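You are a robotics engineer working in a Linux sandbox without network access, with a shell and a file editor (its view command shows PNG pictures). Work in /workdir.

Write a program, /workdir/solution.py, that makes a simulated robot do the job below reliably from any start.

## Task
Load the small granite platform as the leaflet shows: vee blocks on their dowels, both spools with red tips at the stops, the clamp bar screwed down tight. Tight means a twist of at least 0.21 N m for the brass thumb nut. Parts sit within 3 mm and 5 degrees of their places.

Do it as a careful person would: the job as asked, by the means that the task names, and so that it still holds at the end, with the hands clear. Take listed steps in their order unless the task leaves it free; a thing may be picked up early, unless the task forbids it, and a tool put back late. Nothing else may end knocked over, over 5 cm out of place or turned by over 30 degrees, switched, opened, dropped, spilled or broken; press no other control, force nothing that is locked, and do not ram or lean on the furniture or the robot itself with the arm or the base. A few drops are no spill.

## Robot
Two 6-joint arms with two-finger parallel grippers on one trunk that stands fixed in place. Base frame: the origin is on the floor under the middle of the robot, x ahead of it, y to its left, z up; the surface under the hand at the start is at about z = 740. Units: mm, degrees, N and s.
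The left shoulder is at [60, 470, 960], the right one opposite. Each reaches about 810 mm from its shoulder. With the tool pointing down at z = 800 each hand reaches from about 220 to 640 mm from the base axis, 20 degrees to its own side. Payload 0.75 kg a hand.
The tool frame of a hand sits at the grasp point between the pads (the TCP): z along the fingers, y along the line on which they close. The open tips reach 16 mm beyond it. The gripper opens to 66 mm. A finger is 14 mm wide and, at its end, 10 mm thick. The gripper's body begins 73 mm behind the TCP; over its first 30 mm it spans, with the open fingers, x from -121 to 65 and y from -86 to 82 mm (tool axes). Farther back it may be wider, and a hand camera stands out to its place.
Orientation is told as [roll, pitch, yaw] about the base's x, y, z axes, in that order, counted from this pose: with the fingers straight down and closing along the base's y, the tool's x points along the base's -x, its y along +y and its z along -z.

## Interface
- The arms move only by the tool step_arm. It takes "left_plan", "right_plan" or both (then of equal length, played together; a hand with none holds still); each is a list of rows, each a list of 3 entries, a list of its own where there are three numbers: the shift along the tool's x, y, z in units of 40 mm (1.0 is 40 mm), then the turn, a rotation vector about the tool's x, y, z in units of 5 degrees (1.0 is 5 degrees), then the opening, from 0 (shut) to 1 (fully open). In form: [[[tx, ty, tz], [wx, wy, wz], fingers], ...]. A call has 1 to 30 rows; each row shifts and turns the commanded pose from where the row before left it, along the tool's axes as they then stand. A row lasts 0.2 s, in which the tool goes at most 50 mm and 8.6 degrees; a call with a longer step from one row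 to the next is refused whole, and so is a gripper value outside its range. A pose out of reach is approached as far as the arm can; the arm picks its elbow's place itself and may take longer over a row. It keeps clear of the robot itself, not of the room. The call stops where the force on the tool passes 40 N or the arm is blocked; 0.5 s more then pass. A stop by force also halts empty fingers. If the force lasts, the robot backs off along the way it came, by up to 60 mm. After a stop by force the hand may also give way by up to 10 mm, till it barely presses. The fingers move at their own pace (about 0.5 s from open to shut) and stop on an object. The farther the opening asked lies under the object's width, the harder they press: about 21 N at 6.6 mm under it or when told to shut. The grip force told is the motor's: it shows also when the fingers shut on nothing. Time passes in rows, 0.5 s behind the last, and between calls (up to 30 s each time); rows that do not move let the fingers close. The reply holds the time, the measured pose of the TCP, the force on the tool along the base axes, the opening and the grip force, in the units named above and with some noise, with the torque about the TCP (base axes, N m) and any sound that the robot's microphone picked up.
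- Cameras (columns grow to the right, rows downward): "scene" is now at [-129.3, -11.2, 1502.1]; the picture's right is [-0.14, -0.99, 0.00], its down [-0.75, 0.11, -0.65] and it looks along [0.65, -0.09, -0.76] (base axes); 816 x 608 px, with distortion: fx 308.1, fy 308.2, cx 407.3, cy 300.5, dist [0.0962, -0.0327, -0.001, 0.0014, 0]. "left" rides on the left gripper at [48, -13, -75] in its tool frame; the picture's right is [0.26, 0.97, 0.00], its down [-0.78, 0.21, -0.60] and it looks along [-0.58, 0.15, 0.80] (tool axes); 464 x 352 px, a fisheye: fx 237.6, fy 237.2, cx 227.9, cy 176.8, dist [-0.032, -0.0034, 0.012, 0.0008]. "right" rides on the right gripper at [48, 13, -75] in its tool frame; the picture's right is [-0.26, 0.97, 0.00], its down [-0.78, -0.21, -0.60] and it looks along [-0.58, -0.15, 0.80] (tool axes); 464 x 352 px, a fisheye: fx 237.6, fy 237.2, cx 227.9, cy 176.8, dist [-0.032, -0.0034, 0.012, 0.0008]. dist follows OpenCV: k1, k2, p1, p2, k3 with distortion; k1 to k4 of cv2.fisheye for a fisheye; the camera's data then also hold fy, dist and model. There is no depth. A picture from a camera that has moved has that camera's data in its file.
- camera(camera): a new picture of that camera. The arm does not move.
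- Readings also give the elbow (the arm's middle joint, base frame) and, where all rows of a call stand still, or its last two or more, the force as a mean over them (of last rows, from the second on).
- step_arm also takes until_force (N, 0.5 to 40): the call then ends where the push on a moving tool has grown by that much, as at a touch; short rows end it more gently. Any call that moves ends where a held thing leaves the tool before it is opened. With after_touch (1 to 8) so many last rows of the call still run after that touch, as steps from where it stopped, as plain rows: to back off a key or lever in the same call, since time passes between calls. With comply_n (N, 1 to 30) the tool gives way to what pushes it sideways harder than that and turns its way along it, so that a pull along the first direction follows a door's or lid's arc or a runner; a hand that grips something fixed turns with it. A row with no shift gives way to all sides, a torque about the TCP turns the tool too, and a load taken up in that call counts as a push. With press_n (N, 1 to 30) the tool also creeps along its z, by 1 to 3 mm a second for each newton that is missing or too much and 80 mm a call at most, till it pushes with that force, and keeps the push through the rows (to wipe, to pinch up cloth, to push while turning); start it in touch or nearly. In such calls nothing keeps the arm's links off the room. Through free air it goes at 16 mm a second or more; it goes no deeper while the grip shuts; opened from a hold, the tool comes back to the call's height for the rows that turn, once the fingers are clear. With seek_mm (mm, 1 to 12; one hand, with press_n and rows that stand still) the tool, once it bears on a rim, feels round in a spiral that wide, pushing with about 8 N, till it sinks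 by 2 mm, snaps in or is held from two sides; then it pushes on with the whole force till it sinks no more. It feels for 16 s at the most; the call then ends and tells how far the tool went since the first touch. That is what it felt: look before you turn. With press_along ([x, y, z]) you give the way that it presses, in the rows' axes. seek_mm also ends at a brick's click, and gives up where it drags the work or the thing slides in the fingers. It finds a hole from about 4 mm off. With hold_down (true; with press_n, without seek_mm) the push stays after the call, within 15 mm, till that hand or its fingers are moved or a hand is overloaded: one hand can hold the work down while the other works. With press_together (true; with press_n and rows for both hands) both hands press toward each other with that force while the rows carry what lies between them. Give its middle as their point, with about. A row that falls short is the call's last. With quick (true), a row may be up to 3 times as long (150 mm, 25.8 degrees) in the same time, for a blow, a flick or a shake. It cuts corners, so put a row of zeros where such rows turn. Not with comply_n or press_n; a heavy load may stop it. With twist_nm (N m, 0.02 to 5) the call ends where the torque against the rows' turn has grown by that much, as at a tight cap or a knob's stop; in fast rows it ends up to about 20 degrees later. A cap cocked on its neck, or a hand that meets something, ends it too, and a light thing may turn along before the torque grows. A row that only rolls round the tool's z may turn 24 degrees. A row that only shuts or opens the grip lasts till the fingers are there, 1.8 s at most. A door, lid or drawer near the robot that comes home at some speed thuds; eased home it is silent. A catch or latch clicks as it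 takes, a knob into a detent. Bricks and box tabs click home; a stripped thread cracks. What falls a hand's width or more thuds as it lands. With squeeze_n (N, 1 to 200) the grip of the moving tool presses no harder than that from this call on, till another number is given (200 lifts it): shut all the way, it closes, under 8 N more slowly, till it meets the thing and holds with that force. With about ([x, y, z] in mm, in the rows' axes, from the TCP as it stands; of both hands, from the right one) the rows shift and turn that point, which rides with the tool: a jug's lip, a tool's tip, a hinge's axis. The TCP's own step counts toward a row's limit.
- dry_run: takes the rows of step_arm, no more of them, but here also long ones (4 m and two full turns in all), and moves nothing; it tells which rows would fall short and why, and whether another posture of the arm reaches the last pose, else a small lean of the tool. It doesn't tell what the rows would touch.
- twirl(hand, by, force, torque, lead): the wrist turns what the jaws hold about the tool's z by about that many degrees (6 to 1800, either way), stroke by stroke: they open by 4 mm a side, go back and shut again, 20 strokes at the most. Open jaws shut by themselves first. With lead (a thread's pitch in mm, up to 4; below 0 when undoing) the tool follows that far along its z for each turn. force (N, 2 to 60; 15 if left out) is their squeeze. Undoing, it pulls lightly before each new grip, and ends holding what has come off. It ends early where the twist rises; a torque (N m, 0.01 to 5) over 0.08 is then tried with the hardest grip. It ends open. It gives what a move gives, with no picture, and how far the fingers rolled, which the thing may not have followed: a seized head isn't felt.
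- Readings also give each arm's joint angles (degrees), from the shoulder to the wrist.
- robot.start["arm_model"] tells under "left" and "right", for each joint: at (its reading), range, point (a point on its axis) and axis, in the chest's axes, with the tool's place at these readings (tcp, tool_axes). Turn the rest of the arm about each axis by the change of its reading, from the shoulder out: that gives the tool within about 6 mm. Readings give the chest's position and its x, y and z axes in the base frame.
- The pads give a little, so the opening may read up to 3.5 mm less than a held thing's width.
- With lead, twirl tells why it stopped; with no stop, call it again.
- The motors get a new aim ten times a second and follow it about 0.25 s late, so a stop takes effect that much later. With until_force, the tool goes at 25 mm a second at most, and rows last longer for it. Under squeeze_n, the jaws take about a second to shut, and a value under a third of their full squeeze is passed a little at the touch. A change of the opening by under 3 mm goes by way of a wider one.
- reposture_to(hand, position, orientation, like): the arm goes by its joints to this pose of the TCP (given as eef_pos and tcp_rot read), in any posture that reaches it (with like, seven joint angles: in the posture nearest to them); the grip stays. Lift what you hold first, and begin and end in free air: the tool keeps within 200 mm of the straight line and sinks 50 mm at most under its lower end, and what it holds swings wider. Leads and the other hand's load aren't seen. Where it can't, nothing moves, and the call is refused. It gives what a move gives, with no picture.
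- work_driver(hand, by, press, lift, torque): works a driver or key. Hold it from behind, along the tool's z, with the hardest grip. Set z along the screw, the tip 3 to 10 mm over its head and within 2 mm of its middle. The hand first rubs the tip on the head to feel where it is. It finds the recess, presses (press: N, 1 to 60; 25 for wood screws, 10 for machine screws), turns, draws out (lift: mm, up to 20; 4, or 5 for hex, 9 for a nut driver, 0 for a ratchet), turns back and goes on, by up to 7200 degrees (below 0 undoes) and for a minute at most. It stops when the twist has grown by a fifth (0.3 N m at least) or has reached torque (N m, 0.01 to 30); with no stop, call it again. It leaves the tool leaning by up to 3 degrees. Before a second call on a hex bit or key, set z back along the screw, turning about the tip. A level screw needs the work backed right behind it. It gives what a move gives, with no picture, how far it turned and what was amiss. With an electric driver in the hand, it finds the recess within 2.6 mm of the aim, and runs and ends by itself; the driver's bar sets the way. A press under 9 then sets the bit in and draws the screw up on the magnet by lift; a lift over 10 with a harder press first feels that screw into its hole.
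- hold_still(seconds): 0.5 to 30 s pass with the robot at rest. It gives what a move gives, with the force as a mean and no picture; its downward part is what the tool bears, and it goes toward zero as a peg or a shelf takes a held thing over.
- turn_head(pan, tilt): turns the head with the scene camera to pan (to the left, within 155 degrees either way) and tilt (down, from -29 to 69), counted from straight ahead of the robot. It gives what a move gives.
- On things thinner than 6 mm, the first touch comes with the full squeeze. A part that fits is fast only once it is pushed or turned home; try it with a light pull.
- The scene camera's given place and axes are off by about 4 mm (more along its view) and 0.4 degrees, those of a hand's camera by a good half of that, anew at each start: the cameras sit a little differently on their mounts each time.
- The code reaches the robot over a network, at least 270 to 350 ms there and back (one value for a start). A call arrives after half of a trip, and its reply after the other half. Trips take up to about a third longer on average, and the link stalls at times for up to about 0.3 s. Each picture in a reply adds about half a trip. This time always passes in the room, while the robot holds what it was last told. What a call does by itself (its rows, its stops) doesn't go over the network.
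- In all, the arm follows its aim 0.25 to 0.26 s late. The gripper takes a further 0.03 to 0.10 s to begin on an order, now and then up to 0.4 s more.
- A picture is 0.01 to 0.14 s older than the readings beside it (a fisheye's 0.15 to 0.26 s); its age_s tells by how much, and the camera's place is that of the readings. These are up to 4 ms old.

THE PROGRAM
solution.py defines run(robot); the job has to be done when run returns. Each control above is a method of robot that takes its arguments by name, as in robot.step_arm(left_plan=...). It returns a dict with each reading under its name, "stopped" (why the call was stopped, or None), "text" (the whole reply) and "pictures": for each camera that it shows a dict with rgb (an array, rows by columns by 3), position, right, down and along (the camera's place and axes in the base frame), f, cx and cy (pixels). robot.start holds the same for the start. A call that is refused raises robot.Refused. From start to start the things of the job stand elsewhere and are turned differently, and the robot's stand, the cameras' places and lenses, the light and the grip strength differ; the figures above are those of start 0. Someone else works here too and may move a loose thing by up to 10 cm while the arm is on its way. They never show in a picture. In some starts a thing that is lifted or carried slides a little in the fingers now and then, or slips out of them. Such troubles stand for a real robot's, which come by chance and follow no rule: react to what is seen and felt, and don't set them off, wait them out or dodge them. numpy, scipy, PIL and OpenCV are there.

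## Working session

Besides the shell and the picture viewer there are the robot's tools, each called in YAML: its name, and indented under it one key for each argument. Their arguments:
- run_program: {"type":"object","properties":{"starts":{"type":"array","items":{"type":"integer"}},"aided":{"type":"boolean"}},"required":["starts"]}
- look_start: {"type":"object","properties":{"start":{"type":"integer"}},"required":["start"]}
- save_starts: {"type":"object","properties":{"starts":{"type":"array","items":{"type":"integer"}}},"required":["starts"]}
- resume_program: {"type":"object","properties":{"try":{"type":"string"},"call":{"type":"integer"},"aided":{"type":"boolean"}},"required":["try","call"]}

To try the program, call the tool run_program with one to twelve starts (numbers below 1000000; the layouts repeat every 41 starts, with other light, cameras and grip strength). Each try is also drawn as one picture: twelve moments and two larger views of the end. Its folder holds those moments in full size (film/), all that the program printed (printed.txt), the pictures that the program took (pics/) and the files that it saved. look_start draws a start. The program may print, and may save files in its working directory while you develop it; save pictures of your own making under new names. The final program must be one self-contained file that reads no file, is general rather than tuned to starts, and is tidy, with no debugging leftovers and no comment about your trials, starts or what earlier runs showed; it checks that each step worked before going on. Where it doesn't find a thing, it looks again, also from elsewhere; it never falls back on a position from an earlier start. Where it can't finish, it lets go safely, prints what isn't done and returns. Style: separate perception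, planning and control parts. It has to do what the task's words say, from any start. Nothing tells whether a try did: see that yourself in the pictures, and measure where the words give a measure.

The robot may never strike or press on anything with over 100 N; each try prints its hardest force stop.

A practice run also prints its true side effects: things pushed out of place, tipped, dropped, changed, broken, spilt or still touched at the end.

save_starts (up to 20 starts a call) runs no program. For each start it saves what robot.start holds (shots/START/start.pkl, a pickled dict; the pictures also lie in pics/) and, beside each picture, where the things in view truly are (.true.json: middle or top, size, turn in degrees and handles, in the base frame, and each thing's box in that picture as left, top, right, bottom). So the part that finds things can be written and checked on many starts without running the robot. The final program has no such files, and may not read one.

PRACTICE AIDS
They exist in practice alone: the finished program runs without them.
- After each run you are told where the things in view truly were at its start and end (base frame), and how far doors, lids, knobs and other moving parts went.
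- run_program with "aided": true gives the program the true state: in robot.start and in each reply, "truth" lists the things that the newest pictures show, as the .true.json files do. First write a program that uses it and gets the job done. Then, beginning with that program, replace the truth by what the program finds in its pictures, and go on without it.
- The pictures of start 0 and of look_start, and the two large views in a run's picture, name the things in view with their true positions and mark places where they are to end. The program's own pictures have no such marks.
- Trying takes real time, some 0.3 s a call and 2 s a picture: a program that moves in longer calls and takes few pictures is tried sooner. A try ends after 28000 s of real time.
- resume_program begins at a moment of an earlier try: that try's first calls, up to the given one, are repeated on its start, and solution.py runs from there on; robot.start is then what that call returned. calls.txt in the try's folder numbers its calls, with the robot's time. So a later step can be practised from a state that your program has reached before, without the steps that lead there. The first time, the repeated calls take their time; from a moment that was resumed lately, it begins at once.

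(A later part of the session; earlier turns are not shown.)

```bash
cd /workdir; cat src/a_geometry.py
```

```text
"""Load the granite platform: four vee blocks, two spools, the clamp bar and two thumb nuts.

Units are mm and radians unless a name says otherwise; poses are 4 x 4 matrices.
The file has five parts: models, perception, planning, control and the job itself.
"""
import functools
import heapq
import itertools

import cv2
import numpy as np
from scipy.spatial import ConvexHull
from scipy.spatial.transform import Rotation

inv = np.linalg.inv
norm = np.linalg.norm
rad = np.radians
deg = np.degrees


class Setback(Exception):
    """A step did not work out; the job looks again and plans anew."""


# ======================================================================================
# Models: poses, the shapes of the things, the arm
# ======================================================================================

def frame(rotation=None, position=(0, 0, 0)):
    pose = np.eye(4)
    if rotation is not None:
        pose[:3, :3] = rotation
    pose[:3, 3] = position
    return pose


def shift(*position):
    return frame(None, np.ravel(position))


def turn(axis, angle):
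    """The pose that turns about the x, y or z axis (0, 1, 2)."""
    i, j = (axis + 1) % 3, (axis + 2) % 3
    pose = np.eye(4)
    pose[i, i] = pose[j, j] = np.cos(angle)
    pose[j, i] = np.sin(angle)
    pose[i, j] = -pose[j, i]
    return pose


def twist(vector):
    """The pose with a shift (first three numbers) and a rotation vector (last three)."""
    return frame(Rotation.from_rotvec(vector[3:]).as_matrix(), vector[:3])


def untwist(pose):
    return np.r_[pose[:3, 3], Rotation.from_matrix(pose[:3, :3]).as_rotvec()]


def carry(pose, points):
    return np.asarray(points, float) @ pose[:3, :3].T + pose[:3, 3]


def unit(vectors):
    return vectors / np.maximum(norm(vectors, axis=-1, keepdims=True), 1e-12)


def least_turn(a, b):
    """The smallest rotation that takes direction a to direction b."""
    axis = np.cross(a, b)
    return twist(np.r_[0, 0, 0, unit(axis) * np.arctan2(norm(axis), np.dot(a, b))])


def turned_about(pose, rotation, point):
    return shift(point) @ rotation @ shift(-np.asarray(point)) @ pose


def offset(pose, aim):
    """How far a pose is shifted and turned from an aim, in the room's axes."""
    return untwist(shift(-aim[:3, 3]) @ pose @ inv(aim) @ shift(aim[:3, 3]))


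def between(a, b, count):
    """Poses on the straight way from a (left out) to b."""
    step = untwist(inv(a) @ b)
    return [a @ twist(step * k / count) for k in range(1, count + 1)]


def box(x0, x1, y0, y1, z0, z1):
    return np.array([(x, y, z) for x in (x0, x1) for y in (y0, y1) for z in (z0, z1)], float)


def cylinder(x, y, radius, z0, z1, sides=20):
    angles = np.arange(sides) * 2 * np.pi / sides
    return np.array([(x + radius * np.cos(a), y + radius * np.sin(a), z) for z in (z0, z1) for a in angles])


class Solid:
    """A convex piece of one paint."""

    def __init__(self, corners, paint):
        self.corners, self.paint = np.asarray(corners, float), paint
        hull = ConvexHull(self.corners)
        _, first, face = np.unique(hull.equations.round(5) + 0.0, axis=0, return_index=True, return_inverse=True)
        face = face.ravel()
        self.planes = hull.equations[first]
        self.edges = np.array([(tri[(k + 1) % 3], tri[(k + 2) % 3], face[i], face[near[k]])
                               for i, (tri, near) in enumerate(zip(hull.simplices, hull.neighbors))
                               for k in range(3) if face[i] < face[near[k]]])
        self.middle = self.corners.mean(0)
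        self.radius = norm(self.corners - self.middle, axis=1).max()


class Shape:
    """A rigid thing made of convex pieces."""

    def __init__(self, pieces):
        self.solids = [Solid(corners, paint) for corners, paint in pieces]
        self.corners = np.concatenate([s.corners for s in self.solids])
        self.ends = np.concatenate([s.corners[s.edges[:, :2]] for s in self.solids])
        self.faces = np.concatenate([s.planes[s.edges[:, 2:]] for s in self.solids])
        owner = np.concatenate([[i] * len(s.edges) for i, s in enumerate(self.solids)])
        self.inside = np.array([s.middle for s in self.solids])[owner]
        self.paints = np.array([s.paint for s in self.solids])[owner]


TABLE_Z = 740.0
PLATE_Z = TABLE_Z + 68      # the platform's frame lies in the middle of the plate's top
POCKET_Z = TABLE_Z + 13     # the floor of the pallet's pockets
SLOT = 38.0                 # the vee blocks stand this far from the middle, along x and y
DOWEL_TOP = 14.0
STUD_Y, POST_TOP, STUD_TOP = 88.0, 46.5, 72.0
STOP_X = 52.0
SPOOL_X, SPOOL_AXIS_Z = 1.5, 32.4
BAR_TOP = 58.2
PITCH, THREAD_START = 1.25, 8.3     # a nut runs down its stud from this height over the bar
STAND = (-600, 186, -700, 700, 0, 840)      # the robot's own table, in the base frame


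def platform_pieces():
    """As the cameras see them, with their broken edges."""
    pieces = [(box(-89.8, 89.8, -149.6, 149.6, -62, -12.4), 'granite'),
              (box(-67.6, 67.6, -114.5, 114.5, -12.4, -0.2), 'side'),
              (box(-67.6, 67.6, -114.5, 114.5, -0.2, 0), 'plate')]
    for b in (-1, 1):
        pieces += [(cylinder(0, b * STUD_Y, 8, 0, POST_TOP), 'post'),
                   (cylinder(0, b * STUD_Y, 3.9, POST_TOP, STUD_TOP - 0.2, 12), 'stud'),
                   (box(STOP_X, 63.2, b * SLOT - 6, b * SLOT + 6, 0, 34.6), 'black')]
        for a in (-1, 1):
            pieces.append((cylinder(a * 55.9, b * 102.9, 4.7, 0, 3.1, 10), 'black'))
            pieces += [(cylinder(a * SLOT, b * (SLOT + d), 3.3, 0, 12.4, 8), 'dowel') for d in (-22, 22)]
    return pieces


def vee_shape():
    """Long side along x, origin in the middle of the underside."""
    pieces = [(box(-28.8, 28.8, -8.7, 8.7, 0, 10.3), 'blue')]
    for s in (-1, 1):
        horn = [(0, 5), (16, 5), (16, 30), (12.7, 30), (0, 17)]
        pieces += [([(s * x, y, z) for x, z in horn for y in (-8.7, 8.7)], 'blue'),
                   (cylinder(s * 22, 0, 3.4, 10.3, 10.32, 12), 'hole')]
    return Shape(pieces)


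def spool_shape():
    """Axis along z, red tip up, origin in the middle."""
    steps = [(-49.3, -24.3, 11, 'steel'), (-24.3, -13.7, 9.6, 'steel'), (-13.7, 13.7, 11, 'steel'),
             (13.7, 24, 9.6, 'red'), (24, 41, 11, 'steel'), (41, 49.2, 11, 'red')]
    return Shape([(cylinder(0, 0, r, z0, z1), paint) for z0, z1, r, paint in steps])


def bar_shape():
    """Long side along x, origin under the middle of the pad."""
    return Shape([(box(-99.7, 99.7, -10.8, 10.8, 3, 15), 'orange'), (box(-60, 60, -9, 9, 0, 3), 'pad')]
                 + [(cylinder(s * STUD_Y, 0, 4.6, 15, 15.02, 14), 'hole') for s in (-1, 1)])


def nut_shape():
    """Axis along z, origin under the hub."""
    return Shape([(cylinder(0, 0, 14.8, 4.8, 17, 28), 'brass'), (cylinder(0, 0, 8, 0, 4.8), 'brass')]
                 + [(cylinder(0, 0, 4.3, z, z + 0.02, 14), 'hole') for z in (-0.02, 17)])


def finger_pieces(grow=0.0):
    """The finger on the tool's +y side with the gripper shut."""
    g = grow
    tip = [(x, y, 15.4 + g) for x in (8.4 + g, -1.5 - g) for y in (-g, 1 + g)]
    tip += [(x, y, -38.6) for x in (19 + g, -20.8 - g) for y in (4.9 - g, 22 + g)]
    outline = [(19.5 + (8.7 + g) * np.cos(a), -50.5 + (8.7 + g) * np.sin(a)) for a in rad(np.arange(-90, 61, 30))]
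    outline += [(19 + g, -38.6), (-20.8 - g, -38.6), (-26 - g, -53), (-23 - g, -59.5)]
    root = [(x, y, z) for x, z in outline for y in ((15.4 - z) * 0.09 - g, 24.7 + g)]
    return [np.array(tip), np.array(root), box(-20 - g, 20 + g, 7 - g, 24.7 + g, -76, -59.5)]


def finger_shapes(grow):
    return {s: Shape([(corners * [1, s, 1], 'finger') for corners in finger_pieces(grow)]) for s in (-1, 1)}


PLATFORM = Shape(platform_pieces())
PALLET = Shape([(box(-75, 75, -35, 35, 0, 35), 'pallet')])
LEAFLET = Shape([(box(0, 3, -210, 210, 0, 305), 'paper')])
LEAFLET_LEAN = rad(30)
FINGER_COVER = finger_shapes(1.0)
FULL_OPENING = 66.0
PAD = np.array([3.0, 0.0, 8.0])     # the middle between the pads, in the tool frame
TIP = np.array([3.4, 0.0, 15.4])    # the middle between the fingers' ends
EYE = np.array([48.0, 0.0, -75.0])  # about where the hand's camera is
# Where room is short the fingers may stay shallow, or lean away from a wall: (mm, degrees, cost)
MAKESHIFTS = [(0, 0, 0.0), (3.5, 0, 0.5), (0.6, -9, 1.0), (0.6, 9, 1.0), (1.2, -17, 2.5), (1.2, 17, 2.5)]


class Kind:
    """A sort of loose part.

    `rests` are the turns in which it lies still, the most useful first; from a turn of `topple` about its x axis it
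    still falls back to the first. `twins` are the turns that leave it the same. `bulk` lists boxes and (with a seventh
    entry) cylinders round it. Each of `pinches` is a place between the pads, how far behind the fingertips it is, the
    line on which they close, the width there and a cost.
    """

    def __init__(self, name, shape, paint, rests, topple, twins, bulk, pinches):
        self.name, self.shape, self.paint, self.bulk = name, shape, paint, bulk
        self.twins, self.round = np.array(twins), len(twins) > 2
        self.least_share = {'red': 0.35, 'brass': 0.42}.get(paint, 0.55)
        self.middle = (shape.corners.min(0) + shape.corners.max(0)) / 2
        self.radius = norm(shape.corners - self.middle, axis=1).max()
        self.mark = np.mean([s.middle for s in shape.solids if s.paint == paint], axis=0)
        self.rests = [self.resting(rest) for rest in rests]
        self.toppling = [self.resting(turn(0, rad(topple * share))) for share in (0.5, 1) if topple]
        grips = []
        for place, depth, line, width, cost in pinches:
            across = unit(np.cross(line, [0, 1.0, 0] if line[2] else [0, 0, -1.0]))
            square = frame(np.c_[across, line, np.cross(across, line)], place)
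            grips += [([square @ turn(1, angle) @ shift(0, 0, -back) @ turn(0, rad(lean)) @ shift([0, 0, depth] - TIP)
                        for back, lean, _ in MAKESHIFTS], width, cost) for angle in rad(np.arange(0, 360, 5))]
        makeshifts, self.widths, costs = (np.array(column) for column in zip(*grips))
        self.grips, self.makeshifts = makeshifts[:, 0], makeshifts.swapaxes(0, 1)
        self.usual = costs < 2
        eyes = self.grips[:, :3, :3] @ EYE + self.grips[:, :3, 3]
        away = norm(eyes - np.clip(eyes, shape.corners.min(0), shape.corners.max(0)), axis=1)
        self.grip_costs = costs + (np.maximum(48 - away, 0) / 9) ** 2

    def resting(self, rotation):
        """The part, turned, with its middle over the origin and its lowest point at z = 0."""
        x, y, _ = carry(rotation, self.middle)
        return shift(-x, -y, -carry(rotation, self.shape.corners)[:, 2].min()) @ rotation

    def lies_level(self, pose):
        return max((self.twins[:, :3, :3] @ rest[2, :3] @ pose[2, :3]).max() for rest in self.rests) > 0.99


def level(angle):
    return np.array([np.cos(angle), np.sin(angle), 0.0])


UP = np.array([0, 0, 1.0])
UPRIGHT, ON_SIDE, UPSIDE_DOWN = np.eye(4), turn(0, np.pi / 2), turn(0, np.pi)
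HALF_TURNS = [turn(2, a) for a in (0, np.pi)]
ALL_TURNS = [turn(2, a) for a in rad(np.arange(0, 360, 15))]
VEE = Kind('vee block', vee_shape(), 'blue', [UPRIGHT, ON_SIDE, UPSIDE_DOWN], 24, HALF_TURNS,
           [(-29, 29, -9, 9, 0, 10), (-16, 16, -9, 9, 0, 30)],
           [((0, 0, 24), 5, level(0), 32, 0.0), ((0, 0, 25), 2, level(0), 32, 0.6),
            ((0, 0, 12), 6, level(np.pi / 2), 18, 0.3)]
           + [((s * 11, 0, 19), 4, level(np.pi / 2), 18, 1.0) for s in (-1, 1)]
           + [((0, 0, 23), 4, level(s * np.arctan2(9, 16)), 36.7, 1.6) for s in (-1, 1)]
           + [((0, 0, 5), 1, level(0), 58, 2.5)]
           + [((x, 0, width / 2), 3, s * UP, width, 2.2) for x, width in ((0, 23), (13, 30), (24, 10)) for s in (-1, 1)])
SPOOL = Kind('spool', spool_shape(), 'red', [turn(1, np.pi / 2), UPRIGHT, UPSIDE_DOWN], 0, ALL_TURNS,
             [(-11, 11, -11, 11, -50, 50, True)],
             [((0, 0, z), 6.5, level(0), 22, abs(z) / 20) for z in (-7, 0, 7)])
BAR = Kind('clamp bar', bar_shape(), 'orange', [UPRIGHT, ON_SIDE, UPSIDE_DOWN], 44, HALF_TURNS,
           [(-100, 100, -11, 11, 0, 15)],
           [((x, 0, 11), 6, level(np.pi / 2), 22, (x / 28) ** 2) for x in range(-50, 51, 10)]
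           + [((x, 0, 7.5), 2, s * UP, 15, 2 + x / 20) for x in (0, 20, 40) for s in (-1, 1)])
NUT = Kind('thumb nut', nut_shape(), 'brass', [UPRIGHT, ON_SIDE, UPSIDE_DOWN], 30, ALL_TURNS,
           [(-15, 15, -15, 15, 0, 17, True)],
           [((0, 0, 11), 3, level(0), 30, 0.0)] + [((0, 0, 8.5), 3, s * UP, 17, 2.2) for s in (-1, 1)])
KINDS = (VEE, SPOOL, BAR, NUT)


class Part:
    """A part, where it was last seen, and other poses that would have looked much the same."""

    def __init__(self, kind, pose, lookalikes=()):
        self.kind, self.pose, self.lookalikes = kind, pose, list(lookalikes)
        self.seen_closely = False

    @property
    def middle(self):
        return carry(self.pose, self.kind.middle)

    @property
    def mark(self):
        """The middle of its paint."""
        return carry(self.pose, self.kind.mark)

    @property
    def in_pocket(self):
        return bool(self.kind is SPOOL and abs(self.pose[2, 2]) > 0.9)

    @property
    def on_platform(self):
        return self.middle[2] > PLATE_Z - 6 and not self.in_pocket

    @property
    def awkward(self):
        """Whether it lies otherwise than flat on the table or upright in a pocket."""
        return self.on_platform or not self.kind.lies_level(self.pose)

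    @property
    def on_side(self):
        return abs(self.pose[2, 2]) < 0.3

    def could_be(self, other):
        return self.kind is other.kind and norm(self.mark - other.mark) < max(25, 0.6 * self.kind.radius)


class Seat:
    """Where a part belongs on the platform; `rise` is how far above it the part is clear of its pins."""

    def __init__(self, name, kind, pose, rise):
        self.name, self.kind, self.pose, self.rise = name, kind, pose, rise

    @property
    def rests_on(self):
        """The seats that cannot be filled while this one is."""
        below = [seat for seat in SEATS if KINDS.index(seat.kind) < KINDS.index(self.kind)]
        return [seat for seat in below if self.kind is not SPOOL or seat.pose[1, 3] == self.pose[1, 3]]


SIDES = {'left': 1, 'right': -1}
SEATS = ([Seat(f'{row} {side} vee block', VEE, shift(x, s * SLOT, 0) @ turn(2, np.pi / 2), DOWEL_TOP)
          for row, x in (('far', SLOT), ('near', -SLOT)) for side, s in SIDES.items()]
         + [Seat(f'{side} spool', SPOOL, shift(SPOOL_X, s * SLOT, SPOOL_AXIS_Z) @ turn(1, np.pi / 2), 14.0)
            for side, s in SIDES.items()]
         + [Seat('clamp bar', BAR, shift(0, 0, BAR_TOP - 15) @ turn(2, np.pi / 2), STUD_TOP - BAR_TOP + 12)]
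         + [Seat(f'{side} thumb nut', NUT, shift(0, s * STUD_Y, BAR_TOP), STUD_TOP - BAR_TOP)
            for side, s in SIDES.items()])


@functools.lru_cache(maxsize=None)
def platform_with(seats):
    """The platform as one shape with the parts in some seats."""
    return Shape(platform_pieces() + [(carry(seat.pose, solid.corners), solid.paint) for seat in seats
                                      for solid in seat.kind.shape.solids if solid.paint != 'hole'])


class Room:
    """What stands where. All poses are in the base frame as the scene camera first had it."""

    def __init__(self, platform, leaflet):
        self.platform, self.leaflet, self.pallet = platform, leaflet, None
        self.loose, self.seated = [], {}

    def parts(self, without=None):
        return [part for part in self.loose + list(self.seated.values()) if part is not without]

    def empty_seats(self, kind):
        return [seat for seat in SEATS if seat.kind is kind and seat not in self.seated]

    def lacks(self, kind):
        """Whether a part of this kind is not accounted for."""
        return sum(part.kind is kind for part in self.loose) < len(self.empty_seats(kind))

    @property
    def landmark(self):
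        """The platform with the vee blocks that are on their dowels."""
        return platform_with(tuple(seat for seat in self.seated if seat.kind is VEE))

    def bodies(self, camera, without=None, without_loose=None, landmark=True):
        """The things' shapes with their poses in a camera's frame, but for one part or the loose ones of a kind."""
        parts = [part for part in self.loose if part.kind is not without_loose]
        parts += [part for part in self.seated.values() if landmark or part.kind is not VEE]
        things = [(part.kind.shape, part.pose) for part in parts if part is not without]
        things += [(PLATFORM, self.platform)] * landmark + [(PALLET, self.pallet)] * (self.pallet is not None)
        return [(shape, inv(camera) @ pose) for shape, pose in things]

    def in_work_area(self, point):
        """Whether a point is on this job's part of the table and in front of the leaflet."""
        x, y, _ = carry(inv(self.platform), point)
        depth, across, _ = carry(inv(self.leaflet), [point[0], point[1], TABLE_Z])
        return -300 < x < 260 and abs(y) < 600 and (depth < 0 or abs(across) > 230)

    def is_safe(self, point, on_platform):
        """Whether a point is well away from the edges of the plate, or of the table."""
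        x, y, _ = carry(inv(self.platform), point)
        return abs(x) < 60 and abs(y) < 108 if on_platform else x > -245 and y > -385

    def floors(self, point, slack):
        """The heights of the level faces on which a part near a point may stand."""
        x, y, _ = np.abs(carry(inv(self.platform), point))
        on_slab, on_plate = max(x - 90, y - 150), max(x - 68, y - 115)
        return ([TABLE_Z] * int(on_slab > -slack) + [PLATE_Z] * int(on_plate < slack)
                + [PLATE_Z - 12] * int(on_slab < slack and on_plate > -slack))


class Kinematics:
    """One arm; the joints are waist, shoulder, elbow, forearm roll, wrist pitch and tool roll."""

    UPPER, CRANK, FORE, HAND = 300.0, 60.0, 300.0, 199.7
    LOW, HIGH = rad([-170, -95, 12, -168, 12, -168]), rad([170, 68.5, 160, 168, 118, 168])

    def __init__(self, side):
        self.sign = 1 if side == 'right' else -1
        self.shoulder = np.array([60.0, -470.0 * self.sign, 960.0])

    def from_reading(self, angles):
        s = self.sign
        return rad(np.array(angles, float)[[0, 1, 3, 4, 5, 6]]) * [s, 1, 1, s, 1, s]

    def chain(self, q):
        """The tool's pose, and a point and the direction of each joint's axis."""
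        waist = shift(self.shoulder) @ turn(2, q[0])
        elbow = waist @ turn(1, q[1]) @ shift(self.CRANK, 0, self.UPPER) @ turn(1, q[2])
        wrist = elbow @ shift(0, 0, self.FORE) @ turn(2, q[3])
        tool = wrist @ turn(1, q[4]) @ turn(2, q[5]) @ shift(0, 0, self.HAND)
        points = np.array([waist[:3, 3]] * 2 + [elbow[:3, 3]] + [wrist[:3, 3]] * 3)
        axes = np.array([waist[:3, 2], waist[:3, 1], waist[:3, 1], elbow[:3, 2], wrist[:3, 1], tool[:3, 2]])
        return tool, points, axes

    def pose(self, q):
        return self.chain(q)[0]

    def jacobian(self, q):
        """The tool's shift and turn, in its own axes, for each joint."""
        tool, points, axes = self.chain(q)
        return np.c_[np.cross(axes, tool[:3, 3] - points) @ tool[:3, :3], axes @ tool[:3, :3]].T

    def load(self, q):
        """The torque of gravity on each joint in N m."""
        tool, points, axes = self.chain(q)
        elbow, wrist = points[2], points[3]
        masses = [(0.8, (points[1] + 2 * elbow) / 3, 2), (0.32, (2 * elbow + wrist) / 3, 3),
                  (0.41, 0.15 * elbow + 0.85 * wrist, 4), (0.12, wrist + 45 * tool[:3, 2], 5),
                  (0.75, carry(tool, [-25, 0, -100]), 6)]
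        torque = np.zeros(6)
        for mass, place, count in masses:
            arm = place - points[:count]
            torque[:count] += 9.81e-3 * mass * (arm[:, 0] * axes[:count, 1] - arm[:, 1] * axes[:count, 0])
        return torque

    def solve(self, poses):
        """Joint angles for one or many tool poses, and the reach that is left over in mm."""
        poses = np.asarray(poses)
        wrist = poses[..., :3, 3] - self.HAND * poses[..., :3, 2] - self.shoulder
        upper, crank = np.hypot(self.UPPER, self.CRANK), np.arctan2(self.CRANK, self.UPPER)
        span = norm(wrist, axis=-1)
        bend = np.arccos(np.clip((span ** 2 - upper ** 2 - self.FORE ** 2) / (2 * upper * self.FORE), -1, 1))
        waist = np.arctan2(wrist[..., 1], wrist[..., 0])
        lift = (np.arctan2(np.hypot(wrist[..., 0], wrist[..., 1]), wrist[..., 2])
                - np.arctan2(self.FORE * np.sin(bend), upper + self.FORE * np.cos(bend)))
        cw, sw, cf, sf = np.cos(waist), np.sin(waist), np.cos(lift + bend), np.sin(lift + bend)
        forearm = np.stack([np.stack([cw * cf, sw * cf, -sf], -1), np.stack([-sw, cw, 0 * cw], -1),
                            np.stack([cw * sf, sw * sf, cf], -1)], -2)
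        m = forearm @ poses[..., :3, :3]
        q = np.stack([waist, lift - crank, bend + crank, np.arctan2(m[..., 1, 2], m[..., 0, 2]),
                      np.arccos(np.clip(m[..., 2, 2], -1, 1)), np.arctan2(m[..., 2, 1], -m[..., 2, 0])], -1)
        return q, upper + self.FORE - span

    def leeway(self, q):
        """How far the joints are from their limits."""
        return np.minimum(q - self.LOW, self.HIGH - q).min(-1)
```

```bash
cd /workdir; cat src/b_vision.py
```

```text
# ======================================================================================
# Perception
# ======================================================================================

class Picture:
    """A camera's picture with its lens; `pose` is the camera's place as the robot tells it."""

    def __init__(self, data):
        self.rgb = np.asarray(data['rgb'])[..., :3]
        self.size = np.array(self.rgb.shape[1::-1])
        self.focal = np.array([data['f'], data.get('fy', data['f'])], float)
        self.centre = np.array([data['cx'], data['cy']], float)
        self.fisheye = data.get('model') == 'fisheye'
        self.lens = np.r_[np.asarray(data.get('dist', ()), float), np.zeros(5)][:4 if self.fisheye else 5]
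        u, _, v = np.linalg.svd(np.array([data['right'], data['down'], data['along']], float).T)
        self.pose = frame(u @ v, data['position'])
        self.channels = self._channels()

    def _channels(self):
        """Brightness and colour contrasts, after making the bright grey surroundings neutral."""
        rgb = self.rgb.astype(np.float32)
        some = rgb[::4, ::4].reshape(-1, 3)
        light = some.mean(1)
        plain = some[(light > np.percentile(light, 55)) & (some.max(1) < 252) & (np.ptp(some, axis=1) < 0.3 * light)]
        grey = np.median(plain, axis=0) if len(plain) > 50 else np.full(3, 200.0, np.float32)
        r, g, b = np.moveaxis(rgb * (150 / np.maximum(grey, 20)), -1, 0)
        return {'light': (r + g + b) / 3, 'blue': b - r, 'orange': r - b, 'brass': (r + g) / 2 - b, 'red': r - g}

    def mask(self, paint):
        """The pixels that show a paint."""
        if 'is ' + paint not in self.channels:
            light, warm, red = (cv2.GaussianBlur(self.channels[c], (0, 0), 0.6) for c in ('light', 'orange', 'red'))
            hue = red / np.maximum(warm, 1)
            vivid = warm > 12 + 0.2 * light
            self.channels['is ' + paint] = {'blue': -warm > 11 + 0.19 * light, 'brass': vivid & (hue < 0.42),
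                                            'orange': vivid & (hue >= 0.42) & (hue < 0.8),
                                            'red': vivid & (hue >= 0.8)}[paint]
        return self.channels['is ' + paint]

    def pixels(self, points):
        """Where points, given in the camera's frame, are seen."""
        k = self.lens.tolist()
        if self.fisheye:
            off = np.hypot(points[..., 0], points[..., 1]) + 1e-12
            angle = np.arctan2(off, points[..., 2])
            a2 = angle * angle
            flat = points[..., :2] * (angle * (1 + a2 * (k[0] + a2 * (k[1] + a2 * (k[2] + a2 * k[3])))) / off)[..., None]
        else:
            x, y = (np.clip(points[..., i] / np.maximum(points[..., 2], 1e-3), -1.7, 1.7) for i in (0, 1))
            r2 = x * x + y * y
            gain = 1 + r2 * (k[0] + r2 * (k[1] + r2 * k[4]))
            flat = np.stack([x * gain + 2 * k[2] * x * y + k[3] * (r2 + 2 * x * x),
                             y * gain + k[2] * (r2 + 2 * y * y) + 2 * k[3] * x * y], -1)
        return flat * self.focal.astype(flat.dtype) + self.centre.astype(flat.dtype)

    def rays(self, pixels):
        pixels = np.asarray(pixels, float).reshape(-1, 1, 2)
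        matrix = np.array([[self.focal[0], 0, self.centre[0]], [0, self.focal[1], self.centre[1]], [0, 0, 1]])
        undo = cv2.fisheye.undistortPoints if self.fisheye else cv2.undistortPoints
        flat = undo(pixels, matrix, self.lens).reshape(-1, 2)
        return unit(np.c_[flat, np.ones(len(flat))])

    def shows(self, pixels, border=4):
        inside = ((pixels > border) & (pixels < self.size - 1 - border)).all(-1)
        return inside & (norm(pixels - self.centre, axis=-1) < self.size[0] / 2 - border) if self.fisheye else inside

    def sample(self, image, pixels):
        flat = np.resize(pixels.astype(np.float32), (pixels.size // 512 + 1, 256, 2))
        values = cv2.remap(image, flat, None, cv2.INTER_LINEAR, borderMode=cv2.BORDER_REPLICATE)
        return values.ravel()[:pixels.size // 2].reshape(pixels.shape[:-1])


def cast(bodies, rays):
    """Distance and paint of the first thing on each ray; bodies are (shape, pose in the camera's frame)."""
    depth, paint = np.full(len(rays), np.inf), np.full(len(rays), 'none', dtype='U8')
    for shape, pose in bodies:
        eye, ways = -pose[:3, 3] @ pose[:3, :3], rays @ pose[:3, :3]
        for solid in shape.solids:
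            to = solid.middle - eye
            near = np.nonzero(to @ to - (ways @ to) ** 2 <= solid.radius ** 2)[0]
            if not len(near):
                continue
            slope = ways[near] @ solid.planes[:, :3].T
            reach = -(solid.planes[:, :3] @ eye + solid.planes[:, 3]) / np.where(np.abs(slope) < 1e-12, 1e-12, slope)
            enter = np.where(slope < 0, reach, -np.inf).max(1)
            hit = (enter <= np.where(slope >= 0, reach, np.inf).min(1)) & (enter > 0) & (enter < depth[near])
            depth[near[hit]], paint[near[hit]] = enter[hit], solid.paint
    return depth, paint


def edge_rule(inner, outer):
    """The channel in which an outline shows, the sign of its step (0: either) and the least step."""
    colours = ('blue', 'orange', 'brass', 'red')
    if (inner, outer) == ('brass', 'orange'):
        return 'red', -1, 7
    if inner in colours:
        return inner, 1, 7
    if inner == 'hole':
        return ('blue', -1, 6) if outer == 'blue' else ('light', -1, 8)
    if inner == 'steel' and outer in colours:
        return outer, -1, 7
    if inner == 'steel' and outer in ('plate', 'none'):
        return 'orange', 1, 2.5
    if outer == 'finger':
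        return ('light', 1, 12) if inner == 'steel' else None
    if inner == 'plate' and outer in ('granite', 'side'):
        return 'light', 1, 12
    if outer in ('plate', 'none'):
        if inner in ('black', 'granite', 'pallet', 'finger'):
            return 'light', -1, 14
        if inner in ('post', 'stud', 'dowel'):
            return 'light', 0, 10
    if inner in ('post', 'stud', 'steel') and outer in ('granite', 'side', 'pallet', 'black'):
        return 'light', 1, 12
    return None


def outline(picture, shape, pose, others, spacing):
    """Points on a shape's visible outlines: in its frame, in the picture, their normals, the paints on both sides."""
    eye = -pose[:3, 3] @ pose[:3, :3]
    front = shape.faces[..., :3] @ eye + shape.faces[..., 3] > 0
    edges = np.nonzero(front[:, 0] != front[:, 1])[0]
    ends = picture.pixels(carry(pose, shape.ends[edges]))
    counts = np.clip(norm(ends[:, 0] - ends[:, 1], axis=1) / spacing + 0.8, 0, 70).astype(int)
    share = (np.arange(counts.sum()) - np.repeat(np.cumsum(counts) - counts, counts) + 0.5) / np.repeat(counts, counts)
    edges = np.repeat(edges, counts)
    along = shape.ends[edges, 1] - shape.ends[edges, 0]
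    points = shape.ends[edges, 0] + along * share[:, None]
    seen, along = carry(pose, points), along @ pose[:3, :3].T
    rays, pixels = unit(seen), picture.pixels(seen)
    out = unit(np.cross(seen, along))
    out *= -np.sign((out * carry(pose, shape.inside[edges])).sum(1))[:, None]
    normals = unit(picture.pixels(seen + along * 1e-3) - pixels)[:, ::-1] * [1, -1]
    normals *= np.sign(((picture.pixels(rays + out * 1e-3) - pixels) * normals).sum(1))[:, None]
    probes = unit(np.concatenate([rays + out * k / picture.focal[0] for k in (0.05, 2.0, -1.2)]))
    depth, paint = (a.reshape(3, -1) for a in cast([(shape, pose)] + list(others), probes))
    inner = shape.paints[edges]
    good = (picture.shows(pixels) & (rays[:, 2] > 0.3) & (depth[0] > norm(seen, axis=1) - 0.7)
            & (paint[0] == paint[1]) & (paint[2] == inner) & (paint[0] != inner))
    good &= np.array([edge_rule(a, b) is not None for a, b in zip(inner, paint[0])], bool)
    return points[good], pixels[good], normals[good], inner[good], paint[0][good]


BLEED = 0.7     # pixels by which blur lets a white face reach into a black one


def find_edges(picture, pixels, normals, inner, outer, reach):
    """How far along each normal the picture shows the expected edge (nan where it does not)."""
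    offsets = np.full(len(pixels), np.nan)
    steps = np.arange(-reach - 1.5, reach + 1.6, 0.5)
    places = steps[2:-2]
    for pair in set(zip(inner, outer)):
        channel, sign, least = edge_rule(*pair)
        these = (inner == pair[0]) & (outer == pair[1])
        normal = normals[these][:, None, None]
        grid = (pixels[these][:, None, None] + normal * steps[:, None, None]
                + normal[..., ::-1] * [1, -1] * np.array([[-1.0], [0], [1]]))
        profile = picture.sample(picture.channels[channel], grid).mean(2)
        drop = profile[:, :-4] - profile[:, 4:]
        drop = drop * sign if sign else np.abs(drop)
        before, peak, after = drop[:, :-2], drop[:, 1:-1], drop[:, 2:]
        merit = np.where((peak >= before) & (peak >= after) & (peak > least),
                         np.sqrt(np.abs(peak)) * (1 - 0.5 * (places[1:-1] / reach) ** 2), 0)
        at = np.arange(len(merit)), merit.argmax(1)
        fine = 0.25 * (before[at] - after[at]) / np.minimum(before[at] - 2 * peak[at] + after[at], -1e-6)
        offsets[these] = np.where(merit[at] > 0, places[1:-1][at[1]] + fine, np.nan)
    inside, outside = (picture.sample(picture.channels['light'], pixels + normals * (np.nan_to_num(offsets) + k)[:, None])
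                       for k in (-2, 2))
    return offsets + BLEED * (outside - inside) / (outside + inside + 1)


class Fit:
    """A shape's pose in the camera's frame, fitted to the picture's edges.

    The pose may shift and turn in the frame `pivot`, by about `spread` (three mm, three degrees).
    Of the `expected` points of the outline, `count` were found where the fit has them; `share` is that as a part of
    all. `doubt` is the spread that is left.
    """

    EDGE_NOISE = 0.6

    def __init__(self, picture, shape, pose, others, pivot, spread, reaches=(8, 5, 3, 2), spacing=3.0):
        spread = np.r_[spread[:3], rad(spread[3:])]
        rest, change = inv(pivot) @ pose, np.zeros(6)
        self.pose, self.share, self.count, self.expected, self.doubt = pose, 0.0, 0, 0, spread
        self.weight = np.zeros((6, 6))
        for reach in reaches:
            points, pixels, normals, inner, outer = outline(picture, shape, self.pose, others, spacing)
            offsets = find_edges(picture, pixels, normals, inner, outer, reach)
            found, self.expected = np.isfinite(offsets), len(offsets)
            if found.sum() < 6:
                self.share = 0.0
                return
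            points, normals = carry(rest, points[found]), normals[found]
            aims = pixels[found] + normals * offsets[found, None]
            for scale in reach * np.array([0.6, 0.4, 0.3, 0.25, 0.25]):
                turned = points @ twist(change)[:3, :3].T
                seen = carry(pivot, turned + change[:3])
                now = picture.pixels(seen)
                misses = ((now - aims) * normals).sum(1)
                slope = np.stack([((picture.pixels(seen + pivot[:3, i] * 0.01) - now) * normals).sum(1) * 100
                                  for i in range(3)], 1)
                slope = np.c_[slope, np.cross(turned, slope)]
                trust = 1 / (1 + (misses / scale) ** 2) ** 1.5 / max(self.EDGE_NOISE, scale) ** 2
                self.weight = slope.T @ (slope * trust[:, None])
                total = self.weight + np.diag(spread ** -2.0)
                change = change - np.linalg.solve(total, slope.T @ (trust * misses) + change / spread ** 2)
            self.pose = pivot @ twist(change) @ rest
            self.count = int((np.abs(misses) < 0.9).sum())
            self.share, self.doubt = self.count / len(found), np.sqrt(np.diag(inv(total)))
        self.change = change


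def finger_bodies(mount, opening, shapes=FINGER_COVER):
    """The fingers as their own camera sees them; `mount` is the tool's pose in the camera's frame."""
    return [(shapes[s], mount @ shift(0, s * opening / 2, 0)) for s in (-1, 1)]


def rim(half_x, half_y, z, count=14):
    """Points round a rectangle: near side, far side, right side, left side."""
    t = np.linspace(-1, 1, count)
    one = np.ones(count)
    return np.concatenate([np.c_[x * half_x, y * half_y, z * one] for x, y in ((-one, t), (one, t), (t, -one), (t, one))])


def grid_of(xs, ys, z):
    return np.stack(np.meshgrid(xs, ys, [z]), -1).reshape(-1, 3)


def search_pattern(picture, bright, dark, cap, places, yaws):
    """The upright pose at which a thing's `bright` points most outshine its `dark` ones, pair by pair."""
    light = cv2.GaussianBlur(picture.channels['light'], (0, 0), 0.8) / 150
    view = inv(picture.pose)

    def best_of(places, yaws):
        seen = carry(view, places).astype(np.float32)[:, None, None]
        arms = [(carry(turn(2, yaw), [bright, dark]) @ view[:3, :3].T).astype(np.float32) for yaw in yaws]
        values = np.array([picture.sample(light, picture.pixels(seen + arm)) for arm in arms])
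        scores = np.clip((values[:, :, 0] - values[:, :, 1]) / cap, -1, 1).mean(-1)
        best = np.unravel_index(np.argsort(-scores, axis=None)[:5], scores.shape)
        return [(scores[i, j], places[j], yaws[i]) for i, j in zip(*best)]

    near = np.arange(-8, 8.1, 2)
    score, place, yaw = max((best_of(place + grid_of(near, near, 0), yaw + (yaws[1] - yaws[0]) * np.arange(-3, 4) / 4)[0]
                             for _, place, yaw in best_of(places, yaws)), key=lambda found: found[0])
    return score, shift(place) @ turn(2, yaw)


def find_platform(picture):
    """The platform's pose in the scene picture: a bright plate on a dark slab. None if it is not there."""
    bright = np.r_[rim(60, 106, 0, 7), rim(104, 150, -62, 7)[:7]]
    dark = np.r_[rim(79, 130, -12, 7), rim(90, 140, -45, 7)[:7]]
    places = grid_of(np.arange(380, 760, 8.0), np.arange(-300, 320, 8.0), PLATE_Z)
    score, pose = search_pattern(picture, bright, dark, 0.6, places, rad(np.arange(-24, 25, 6)))
    seen = inv(picture.pose) @ pose
    fit = Fit(picture, PLATFORM, seen, [], seen, [6, 6, 0.01, 0.01, 0.01, 3], (3, 2, 2))
    return picture.pose @ fit.pose if score > 0.4 and fit.share > 0.3 else None


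def find_leaflet(picture, platform):
    """The pose of the leaflet behind the platform; as near as it could stand where it does not show."""
    lean = turn(1, LEAFLET_LEAN)
    face = lean @ shift(0, 0, 152) @ turn(1, np.pi / 2)
    x, y, _ = platform[:3, 3]
    places = grid_of(x + np.arange(90, 260, 6.0), y + np.arange(-240, 240, 6.0), TABLE_Z)
    score, pose = search_pattern(picture, carry(face, rim(148, 206, 0, 9)), carry(face, rim(160, 218, 0, 9)), 0.2,
                                 places, rad(np.arange(-21, 22, 3)))
    return (pose if score > 0.35 else shift(x + 100, y, TABLE_Z)) @ lean


def find_pallet(picture, platform, spools):
    """The pose of the dark pallet in the scene picture, or None; two `spools` in its pockets tell it best."""
    if len(spools) == 2 and 60 < norm(spools[0].middle - spools[1].middle) < 80:
< truncated lines 276-336 >
...dius)
        self.image = np.where(hidden & (paint < 0), 0, paint).reshape(len(steps), -1).astype(np.float32)

    def pixels(self, points):
        seen = carry(inv(self.camera), points)
        return seen[..., :2] / seen[..., 2:] * self.focal + self.half

    def match(self, pose):
        """Slide the part's silhouette over the patch's middle; gives the agreement and the pose that is moved there."""
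        drawn = np.zeros(self.image.shape, np.uint8)
        solids = [s for s in self.kind.shape.solids if s.paint != 'hole']
        for solid in sorted(solids, key=lambda s: -norm(carry(pose, s.middle) - self.eye)):
            hull = cv2.convexHull((self.pixels(carry(pose, solid.corners)) * 16).astype(np.int32))
            cv2.fillConvexPoly(drawn, hull, int(solid.paint == self.kind.paint), cv2.LINE_8, 4)
        ring = cv2.dilate(drawn, np.ones((9, 9))) - drawn
        if not ring.any():
            return 0.0, pose
        x, y, w, h = cv2.boundingRect(drawn + ring)
        pattern = (drawn / drawn.sum() - ring / ring.sum())[y:y + h, x:x + w].astype(np.float32) / 2
        scores = cv2.matchTemplate(self.image, pattern, cv2.TM_CCORR)
        covering = np.pad(drawn + ring, 2 * self.half)[3 * self.half + y::-1, 3 * self.half + x::-1]
        _, score, _, (u, v) = cv2.minMaxLoc(scores * covering[:scores.shape[0], :scores.shape[1]])
        middle = carry(pose, self.kind.middle)
        ray = self.camera[:3, :3] @ np.r_[self.pixels(middle) + [u - x, v - y] - self.half, self.focal]
        return score, shift(self.eye + ray * (middle[2] - self.eye[2]) / ray[2] - middle) @ pose


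def fit_part(picture, camera, part, others, spread, reaches=(8, 5, 3, 2)):
    """Fit a part's pose, which may shift and turn about its middle along the room's axes."""
    seen = inv(camera)
    return Fit(picture, part.kind.shape, seen @ part.pose, others, seen @ shift(part.middle), spread, reaches, 2.0)


def paint_rays(picture, camera, kind):
    """The rays, in the room, to the blobs of a part's paint; the largest blob comes first."""
    _, _, stats, centres = cv2.connectedComponentsWithStats(picture.mask(kind.paint).astype(np.uint8))
    rays = []
    for area, centre in sorted(zip(stats[1:, cv2.CC_STAT_AREA], map(tuple, centres[1:])), reverse=True)[:30]:
        ray = camera[:3, :3] @ picture.rays(centre)[0]
        distance = (camera[2, 3] - TABLE_Z) / max(-ray[2], 1e-6)
        if distance < 1600 and area >= max(8, 70 * (picture.focal[0] / distance) ** 2):
            rays.append(ray)
    return rays


def at_height(camera, ray, z):
    return camera[:3, 3] + ray * (z - camera[2, 3]) / ray[2]


def match_part(picture, camera, kind, ray, stand, others):
    """The agreement and pose of a part that shows on a ray and lies as `stand` does, but for its place and yaw."""
    spot = at_height(camera, ray, carry(stand, kind.mark)[2])
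    patch = Patch(picture, camera, spot, kind, others)
    axial = kind.round and abs(stand[2, 2]) > 0.99
    poses = [turn(2, yaw) @ stand for yaw in rad(np.arange(0, 1 if axial else 360, 10 if kind is BAR else 15))]
    pose = max((patch.match(shift(spot - carry(pose, kind.mark)) @ pose) for pose in poses), key=lambda m: m[0])[1]
    return max((patch.match(turned_about(pose, turn(2, yaw), carry(pose, kind.middle)))
                for yaw in rad([0] if axial else [-6, -3, 0, 3, 6])), key=lambda m: m[0])


def stands_on(room, camera, kind, ray):
    """The ways in which a part that shows on a ray may lie, each with a handicap for the less usual ones."""
    stands = []
    for floor in (TABLE_Z, PLATE_Z, PLATE_Z - 12):
        spot = at_height(camera, ray, floor + 12)
        if room.in_work_area(spot) and floor in room.floors(spot, 20):
            stands += [(shift(0, 0, floor) @ rest, 0.06 * (k > 0) + 0.08 * (floor > TABLE_Z))
                       for k, rest in enumerate(kind.rests[:1] if kind is SPOOL else kind.rests)]
    tip = at_height(camera, ray, POCKET_Z + 85)
    if kind is SPOOL and room.in_work_area(tip) and TABLE_Z in room.floors(tip, -20):
        stands.append((shift(0, 0, POCKET_Z + 50), 0.0))
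    for stud in [room.platform @ seat.pose for seat in room.empty_seats(kind) if kind is NUT]:
        if norm(at_height(camera, ray, stud[2, 3] + 14)[:2] - stud[:2, 3]) < 14:
            stands += [(shift(0, 0, stud[2, 3] + z) @ kind.rests[k], 0.0) for z, k in ((THREAD_START, 0), (0, 0), (0, 2))]
    return stands


@functools.lru_cache(maxsize=None)
def leaning_rests(kind):
    """The turns in which a part may lean on something."""
    if kind.round:
        return [kind.resting(turn(0, angle)) for angle in rad(np.arange(42, 140, 12) if kind is SPOOL else np.arange(0, 181, 18))]
    pitches = rad([-16, -8, 0, 8, 16] if kind is BAR else [-65, -40, -20, 0, 20, 40, 65])
    return [kind.resting(turn(1, pitch) @ turn(0, roll)) for pitch in pitches for roll in np.linspace(0, np.pi, 9)]


def leans_on(room, camera, kind, ray):
    """The ways in which a part that shows on a ray may lean on, or lie on top of, other things."""
    floors = [floor for floor in (TABLE_Z, PLATE_Z - 6) if room.in_work_area(at_height(camera, ray, floor + 15))
              and min(room.floors(at_height(camera, ray, floor + 15), 20), key=lambda z: abs(z - floor)) - floor in (-6, 0, 6)]
    heights = [floor + lift for floor in floors for lift in ((0,) if floor == TABLE_Z else (4, 24, 46, 70))]
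    return [(shift(0, 0, z) @ rest, 0.12) for z in heights for rest in leaning_rests(kind)]


def is_borne(room, part):
    """Whether a part that seems to lie on the platform has its middle over it."""
    return not part.on_platform or max(room.floors(part.middle, 0), default=TABLE_Z) > TABLE_Z


def meets(part, camera, ray):
    """Whether a ray in the room passes within a few millimetres of a part."""
    ahead = ray * norm(part.middle - camera[:3, 3])
    rays = unit(ahead + carry(least_turn([0, 0, 1.0], ray), grid_of([-4, 0, 4], [-4, 0, 4], 0)))
    return np.isfinite(cast([(part.kind.shape, shift(-camera[:3, 3]) @ part.pose)], rays)[0]).any()


def is_hidden(part, camera, others):
    """Whether other things cover much of a part."""
    corners = carry(inv(camera) @ part.pose, part.kind.shape.corners[::3])
    return (cast(others, unit(corners))[0] < norm(corners, axis=1) - 5).mean() > 0.25


def find_parts(picture, camera, room, kind, others, near=None, thorough=False):
    """The loose parts of one kind in a picture, all or those within 130 mm of a point; the clearest comes first.

    With `thorough`, a part that does not plainly lie level is tried in every way in which it may have fallen.
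    """
    def matches_on(ray, stands):
        tried = [(match_part(picture, camera, kind, ray, stand, others), handicap) for stand, handicap in stands]
        return [(score - handicap, pose) for (score, pose), handicap in tried if is_borne(room, Part(kind, pose))]

    found = []
    for ray in paint_rays(picture, camera, kind):
        taken = [part for _, part in found] + [part for part in room.seated.values() if part.kind is kind]
        if near is not None and norm(np.cross(near - camera[:3, 3], ray)) > 130:
            continue
        if any(meets(part, camera, ray) for part in taken):
            continue
        matches, kept = matches_on(ray, stands_on(room, camera, kind, ray)), 3
        if thorough and max([score for score, _ in matches], default=0) < 0.82:
            matches, kept = matches + matches_on(ray, leans_on(room, camera, kind, ray)), 10
        matches.sort(key=lambda match: -match[0])
        if matches and matches[0][0] > 0.5:
            part = Part(kind, matches[0][1], [pose for score, pose in matches[1:kept] if score > matches[0][0] - 0.15])
            if kind is SPOOL and not part.in_pocket:
                part.lookalikes.append(turned_about(part.pose, turn(2, np.pi), part.mark))
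            if kind is NUT and not part.pose[2, 2] > 0.9:
                part.lookalikes.append(part.pose @ turned_about(np.eye(4), UPSIDE_DOWN, [0, 0, 10.9]))
            if kind is BAR:
                part.lookalikes += [part.pose @ shift(x, 0, 0) for x in (-45, -30, -15, 15, 30, 45)]
            if all(norm(part.mark - other.mark) > 17 for other in taken):
                found.append((matches[0][0], part))
    return [part for _, part in sorted(found, key=lambda match: -match[0])[:len(room.empty_seats(kind))]]


class Calibration:
    """Where one hand truly is. The joints' offsets and the arm's place are learnt from views of the platform."""

    SPREAD = np.r_[rad([1.5] * 6), 7, 7, 5, 1, 1, 1, rad([0.4] * 3)]
    SCATTER = np.diag(np.r_[[0.8] * 3, rad([0.25] * 3)] ** 2)
    DRIFT = np.diag(np.r_[[3.0] * 3, rad([0.8] * 3)] ** 2)

    def __init__(self, model, told, mount):
        self.model, self.told, self.mount = model, told, mount
        self.errors, self.views = np.zeros(15), []
        self.local = np.eye(4)      # what the newest view adds; it holds only near that view

    def tool(self, q):
        return shift(self.errors[6:9]) @ self.model.pose(q + self.errors[:6]) @ twist(self.errors[9:]) @ self.local

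    def joints(self, tools):
        """The readings at which the tool truly has these poses, and the reach left over."""
        q, left = self.model.solve(shift(-self.errors[6:9]) @ tools @ inv(twist(self.errors[9:]) @ self.local))
        return q - self.errors[:6], left

    def learn(self, q, tool, weight, lasting):
        self.local = np.eye(4)
        noise = inv(weight + np.eye(6) * 1e-6)
        if lasting:
            self.views = self.views[:6] + self.views[6:][-30:] + [(q, tool, inv(noise + self.SCATTER))]
            for _ in range(3):
                total, pull = np.diag(self.SPREAD ** -2.0), -self.errors / self.SPREAD ** 2
                for at, seen, trust in self.views:
                    now = self.tool(at)
                    miss = untwist(inv(now) @ seen)
                    slope = np.c_[self.model.jacobian(at), np.r_[now[:3, :3].T, np.zeros((3, 3))], np.eye(6)]
                    trust = trust / np.sqrt(1 + miss @ trust @ miss / 20)
                    total, pull = total + slope.T @ trust @ slope, pull + slope.T @ trust @ miss
                self.errors = self.errors + np.linalg.solve(total, pull)
        self.local = twist(self.DRIFT @ np.linalg.solve(self.DRIFT + noise, untwist(inv(self.tool(q)) @ tool)))


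class Sight:
    """A picture of a hand's camera, with the hand's pose at that moment."""

    def __init__(self, picture, calibration, opening, room):
        self.picture, self.calibration, self.room = picture, calibration, room
        self.q = calibration.model.solve(picture.pose @ calibration.told)[0]
        self.covers = finger_bodies(calibration.mount, opening)

    @property
    def tool(self):
        return self.calibration.tool(self.q)

    @property
    def camera(self):
        return self.tool @ inv(self.calibration.mount)

    def locate_hand(self, lasting=True):
        """Set the hand's pose right by the platform; tells whether the platform showed well enough."""
        mount, guess = self.calibration.mount, inv(self.camera) @ self.room.platform
        shape, others = self.room.landmark, self.covers + self.room.bodies(self.camera, landmark=False)
        if self.calibration.views:
            fits = [Fit(self.picture, shape, guess, others, mount, [4, 4, 4, 1.2, 1.2, 1.2], reaches)
                    for reaches in ((5, 3, 2), (12, 8, 5, 3, 2))]
            fit = max(fits, key=lambda fit: fit.count)
        if not self.calibration.views or fit.share < 0.6:
            fit = register_platform(self.picture, shape, guess, mount, others)
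        if fit.share < 0.6 or fit.count < 40:
            return False
        self.calibration.learn(self.q, self.room.platform @ inv(fit.pose) @ mount, fit.weight, lasting)
        return True

    def measure(self, part, spread, poses=None):
        """The best fit of a part, from its pose or from several, the likeliest first; the fit's pose is the room's."""
        others = self.covers + self.room.bodies(self.camera, without=part)
        scale = self.picture.focal[0] / norm(part.middle - self.camera[:3, 3])
        wide = float(np.clip(1.2 * spread[0] * scale, 5, 14))
        fits = [(fit_part(self.picture, self.camera, Part(part.kind, pose), others, spread, reaches), 0.06 * (k > 0))
                for k, pose in enumerate(poses or [part.pose]) for reaches in ((4, 3, 2), (wide, 0.6 * wide, 3, 2))]
        fit = max(fits, key=lambda found: found[0].share - found[1])[0]
        fit.pose = self.camera @ fit.pose
        return fit

    def measure_loose(self, part, poses):
        """The best fit of a loose part from several poses; where it lies level on the table, it stays so."""
        fits = [self.measure(part, [4, 4, 7, 10, 10, 6] if Part(part.kind, pose).awkward else [3, 3, 1, 0.5, 0.5, 4], [pose])
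                for pose in poses]
        handicaps = [0.06 * (k > 0) + 0.08 * Part(part.kind, pose).awkward for k, pose in enumerate(poses)]
        return fits[np.argmax([fit.share - handicap for fit, handicap in zip(fits, handicaps)])]

    def check_seat(self, seat):
        """The fit of the part in a seat, and whether it sits right; None where too little of it shows to tell."""
        part = self.room.seated[seat]
        fit = self.measure(part, [2, 2, 3, 2, 2, 2])
        off = offset(fit.pose, part.pose)
        across = inv(part.pose)[:2, :3] @ off[3:] if seat.kind.round else off[3:]
        right = (fit.share > seat.kind.least_share and norm(off[:2]) < 2.3 and -3.5 < off[2] < 2.5 + 2 * (seat.kind is NUT)
                 and norm(across) < rad(4))
        note('  seat', seat.name, round(fit.share, 2), fit.count, fit.expected, off[:3], deg(off[3:]), fit.doubt[:3], right)
        return fit, right if fit.expected >= 30 else None

    def measure_held(self, kind, gripped):
        """The pose in the tool's frame of the part between the fingers, and whether it has left the pose `gripped`."""
        mount = self.calibration.mount
        others = self.covers + self.room.bodies(self.camera)

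        def fit_from(pose, spread):
            fits = (Fit(self.picture, kind.shape, mount @ pose, others, mount @ shift(PAD), spread, reaches, 2.5)
                    for reaches in ((4, 3, 2), (12, 8, 5, 3, 2)))
            return max(fits, key=lambda fit: fit.share)

        best = steady = fit_from(gripped, [2, 1, 2, 0.6, 2, 2])
        for angle in (0, -12, 12, -25, 25, -45, 45):
            for x, z in ((0, 0), (0, 5), (5, 0), (-5, 0)):
                if best.share < 0.8:
                    fit = fit_from(shift(x, 0, z) @ turned_about(gripped, turn(1, rad(angle)), PAD), [3, 1.5, 3, 3, 8, 6])
                    best = fit if fit.share > best.share + 0.05 else best
        if best.share < kind.least_share or best.count < 25:
            return None, True
        self.covers = self.covers + [(kind.shape, best.pose)]
        return inv(mount) @ best.pose, best is not steady
```

```bash
cd /workdir; cat dev/lg.sh; ls runs | tail -14; grep -n "SETBACK\|filled\|leg \|snug\|tight" runs/027_start28/log.txt | cut -c1-160
```

```text
#!/bin/bash
# lg.sh run from to : compact log
awk -v a=$2 -v b=$3 '{n=substr($1,2)+0} /^\[/ && n>=a && n<=b' /workdir/runs/$1/log.txt | sed 's/step_arm //; s/  */ /g; s/\[ /[/g; s/T \[[^]]*\] o/o/; s/^\[\([0-9]*\) [0-9.]*\]/\1/' | cut -c1-${4:-150}
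026_start6
026_start8
027_start20
027_start21
027_start22
027_start23
027_start24
027_start25
027_start26
027_start27
027_start28
027_start29
027_start30
027_start31
33:[21 55.4] leg vee block left 0 0 None 11.3
69:[42 93.8] leg vee block left 0 0 None 10.4
109:[64 134.2] leg vee block right 6 310 far left vee block 6.1
154:[92 204.9] filled far left vee block
162:[95 217.1] leg vee block left 0 0 None 8.3
203:[118 262.0] leg vee block right 1 310 far right vee block 6.3
240:[142 307.1] filled far right vee block
249:[146 321.2] leg vee block left 5 325 near left vee block 2.6
286:[170 378.8] filled near left vee block
295:[174 387.4] leg vee block left 0 340 None 3.0
334:[197 429.6] leg vee block right 0 25 near right vee block 0.6
378:[225 479.1] filled near right vee block
386:[228 493.4] leg spool left 1 305 None 6.1
431:[254 556.4] leg spool left 0 225 left spool 2.4
468:[277 624.5] filled left spool
477:[281 637.7] leg spool right 1 50 None 5.9
519:[306 699.7] leg spool right 0 115 right spool 1.0
557:[330 764.9] filled right spool
574:[336 782.4] leg clamp bar right 2 315 clamp bar 8.9
644:[377 874.1] SETBACK the clamp bar does not go on
648:[380 884.0] SETBACK the right hand stopped: stopped in row 4 (right hand): the force on the tool passed its limit at 40 N (the readings are from after the s
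652:[383 891.7] SETBACK the right hand stopped: stopped in row 4 (right hand): the held thing left the tool; the commanded pose is now the measured one
676:[394 919.0] SETBACK a part has left its seat
725:[426 996.7] SETBACK a vee block is not to be found
774:[458 1069.9] SETBACK a vee block is not to be found
823:[490 1144.2] SETBACK a vee block is not to be found
```

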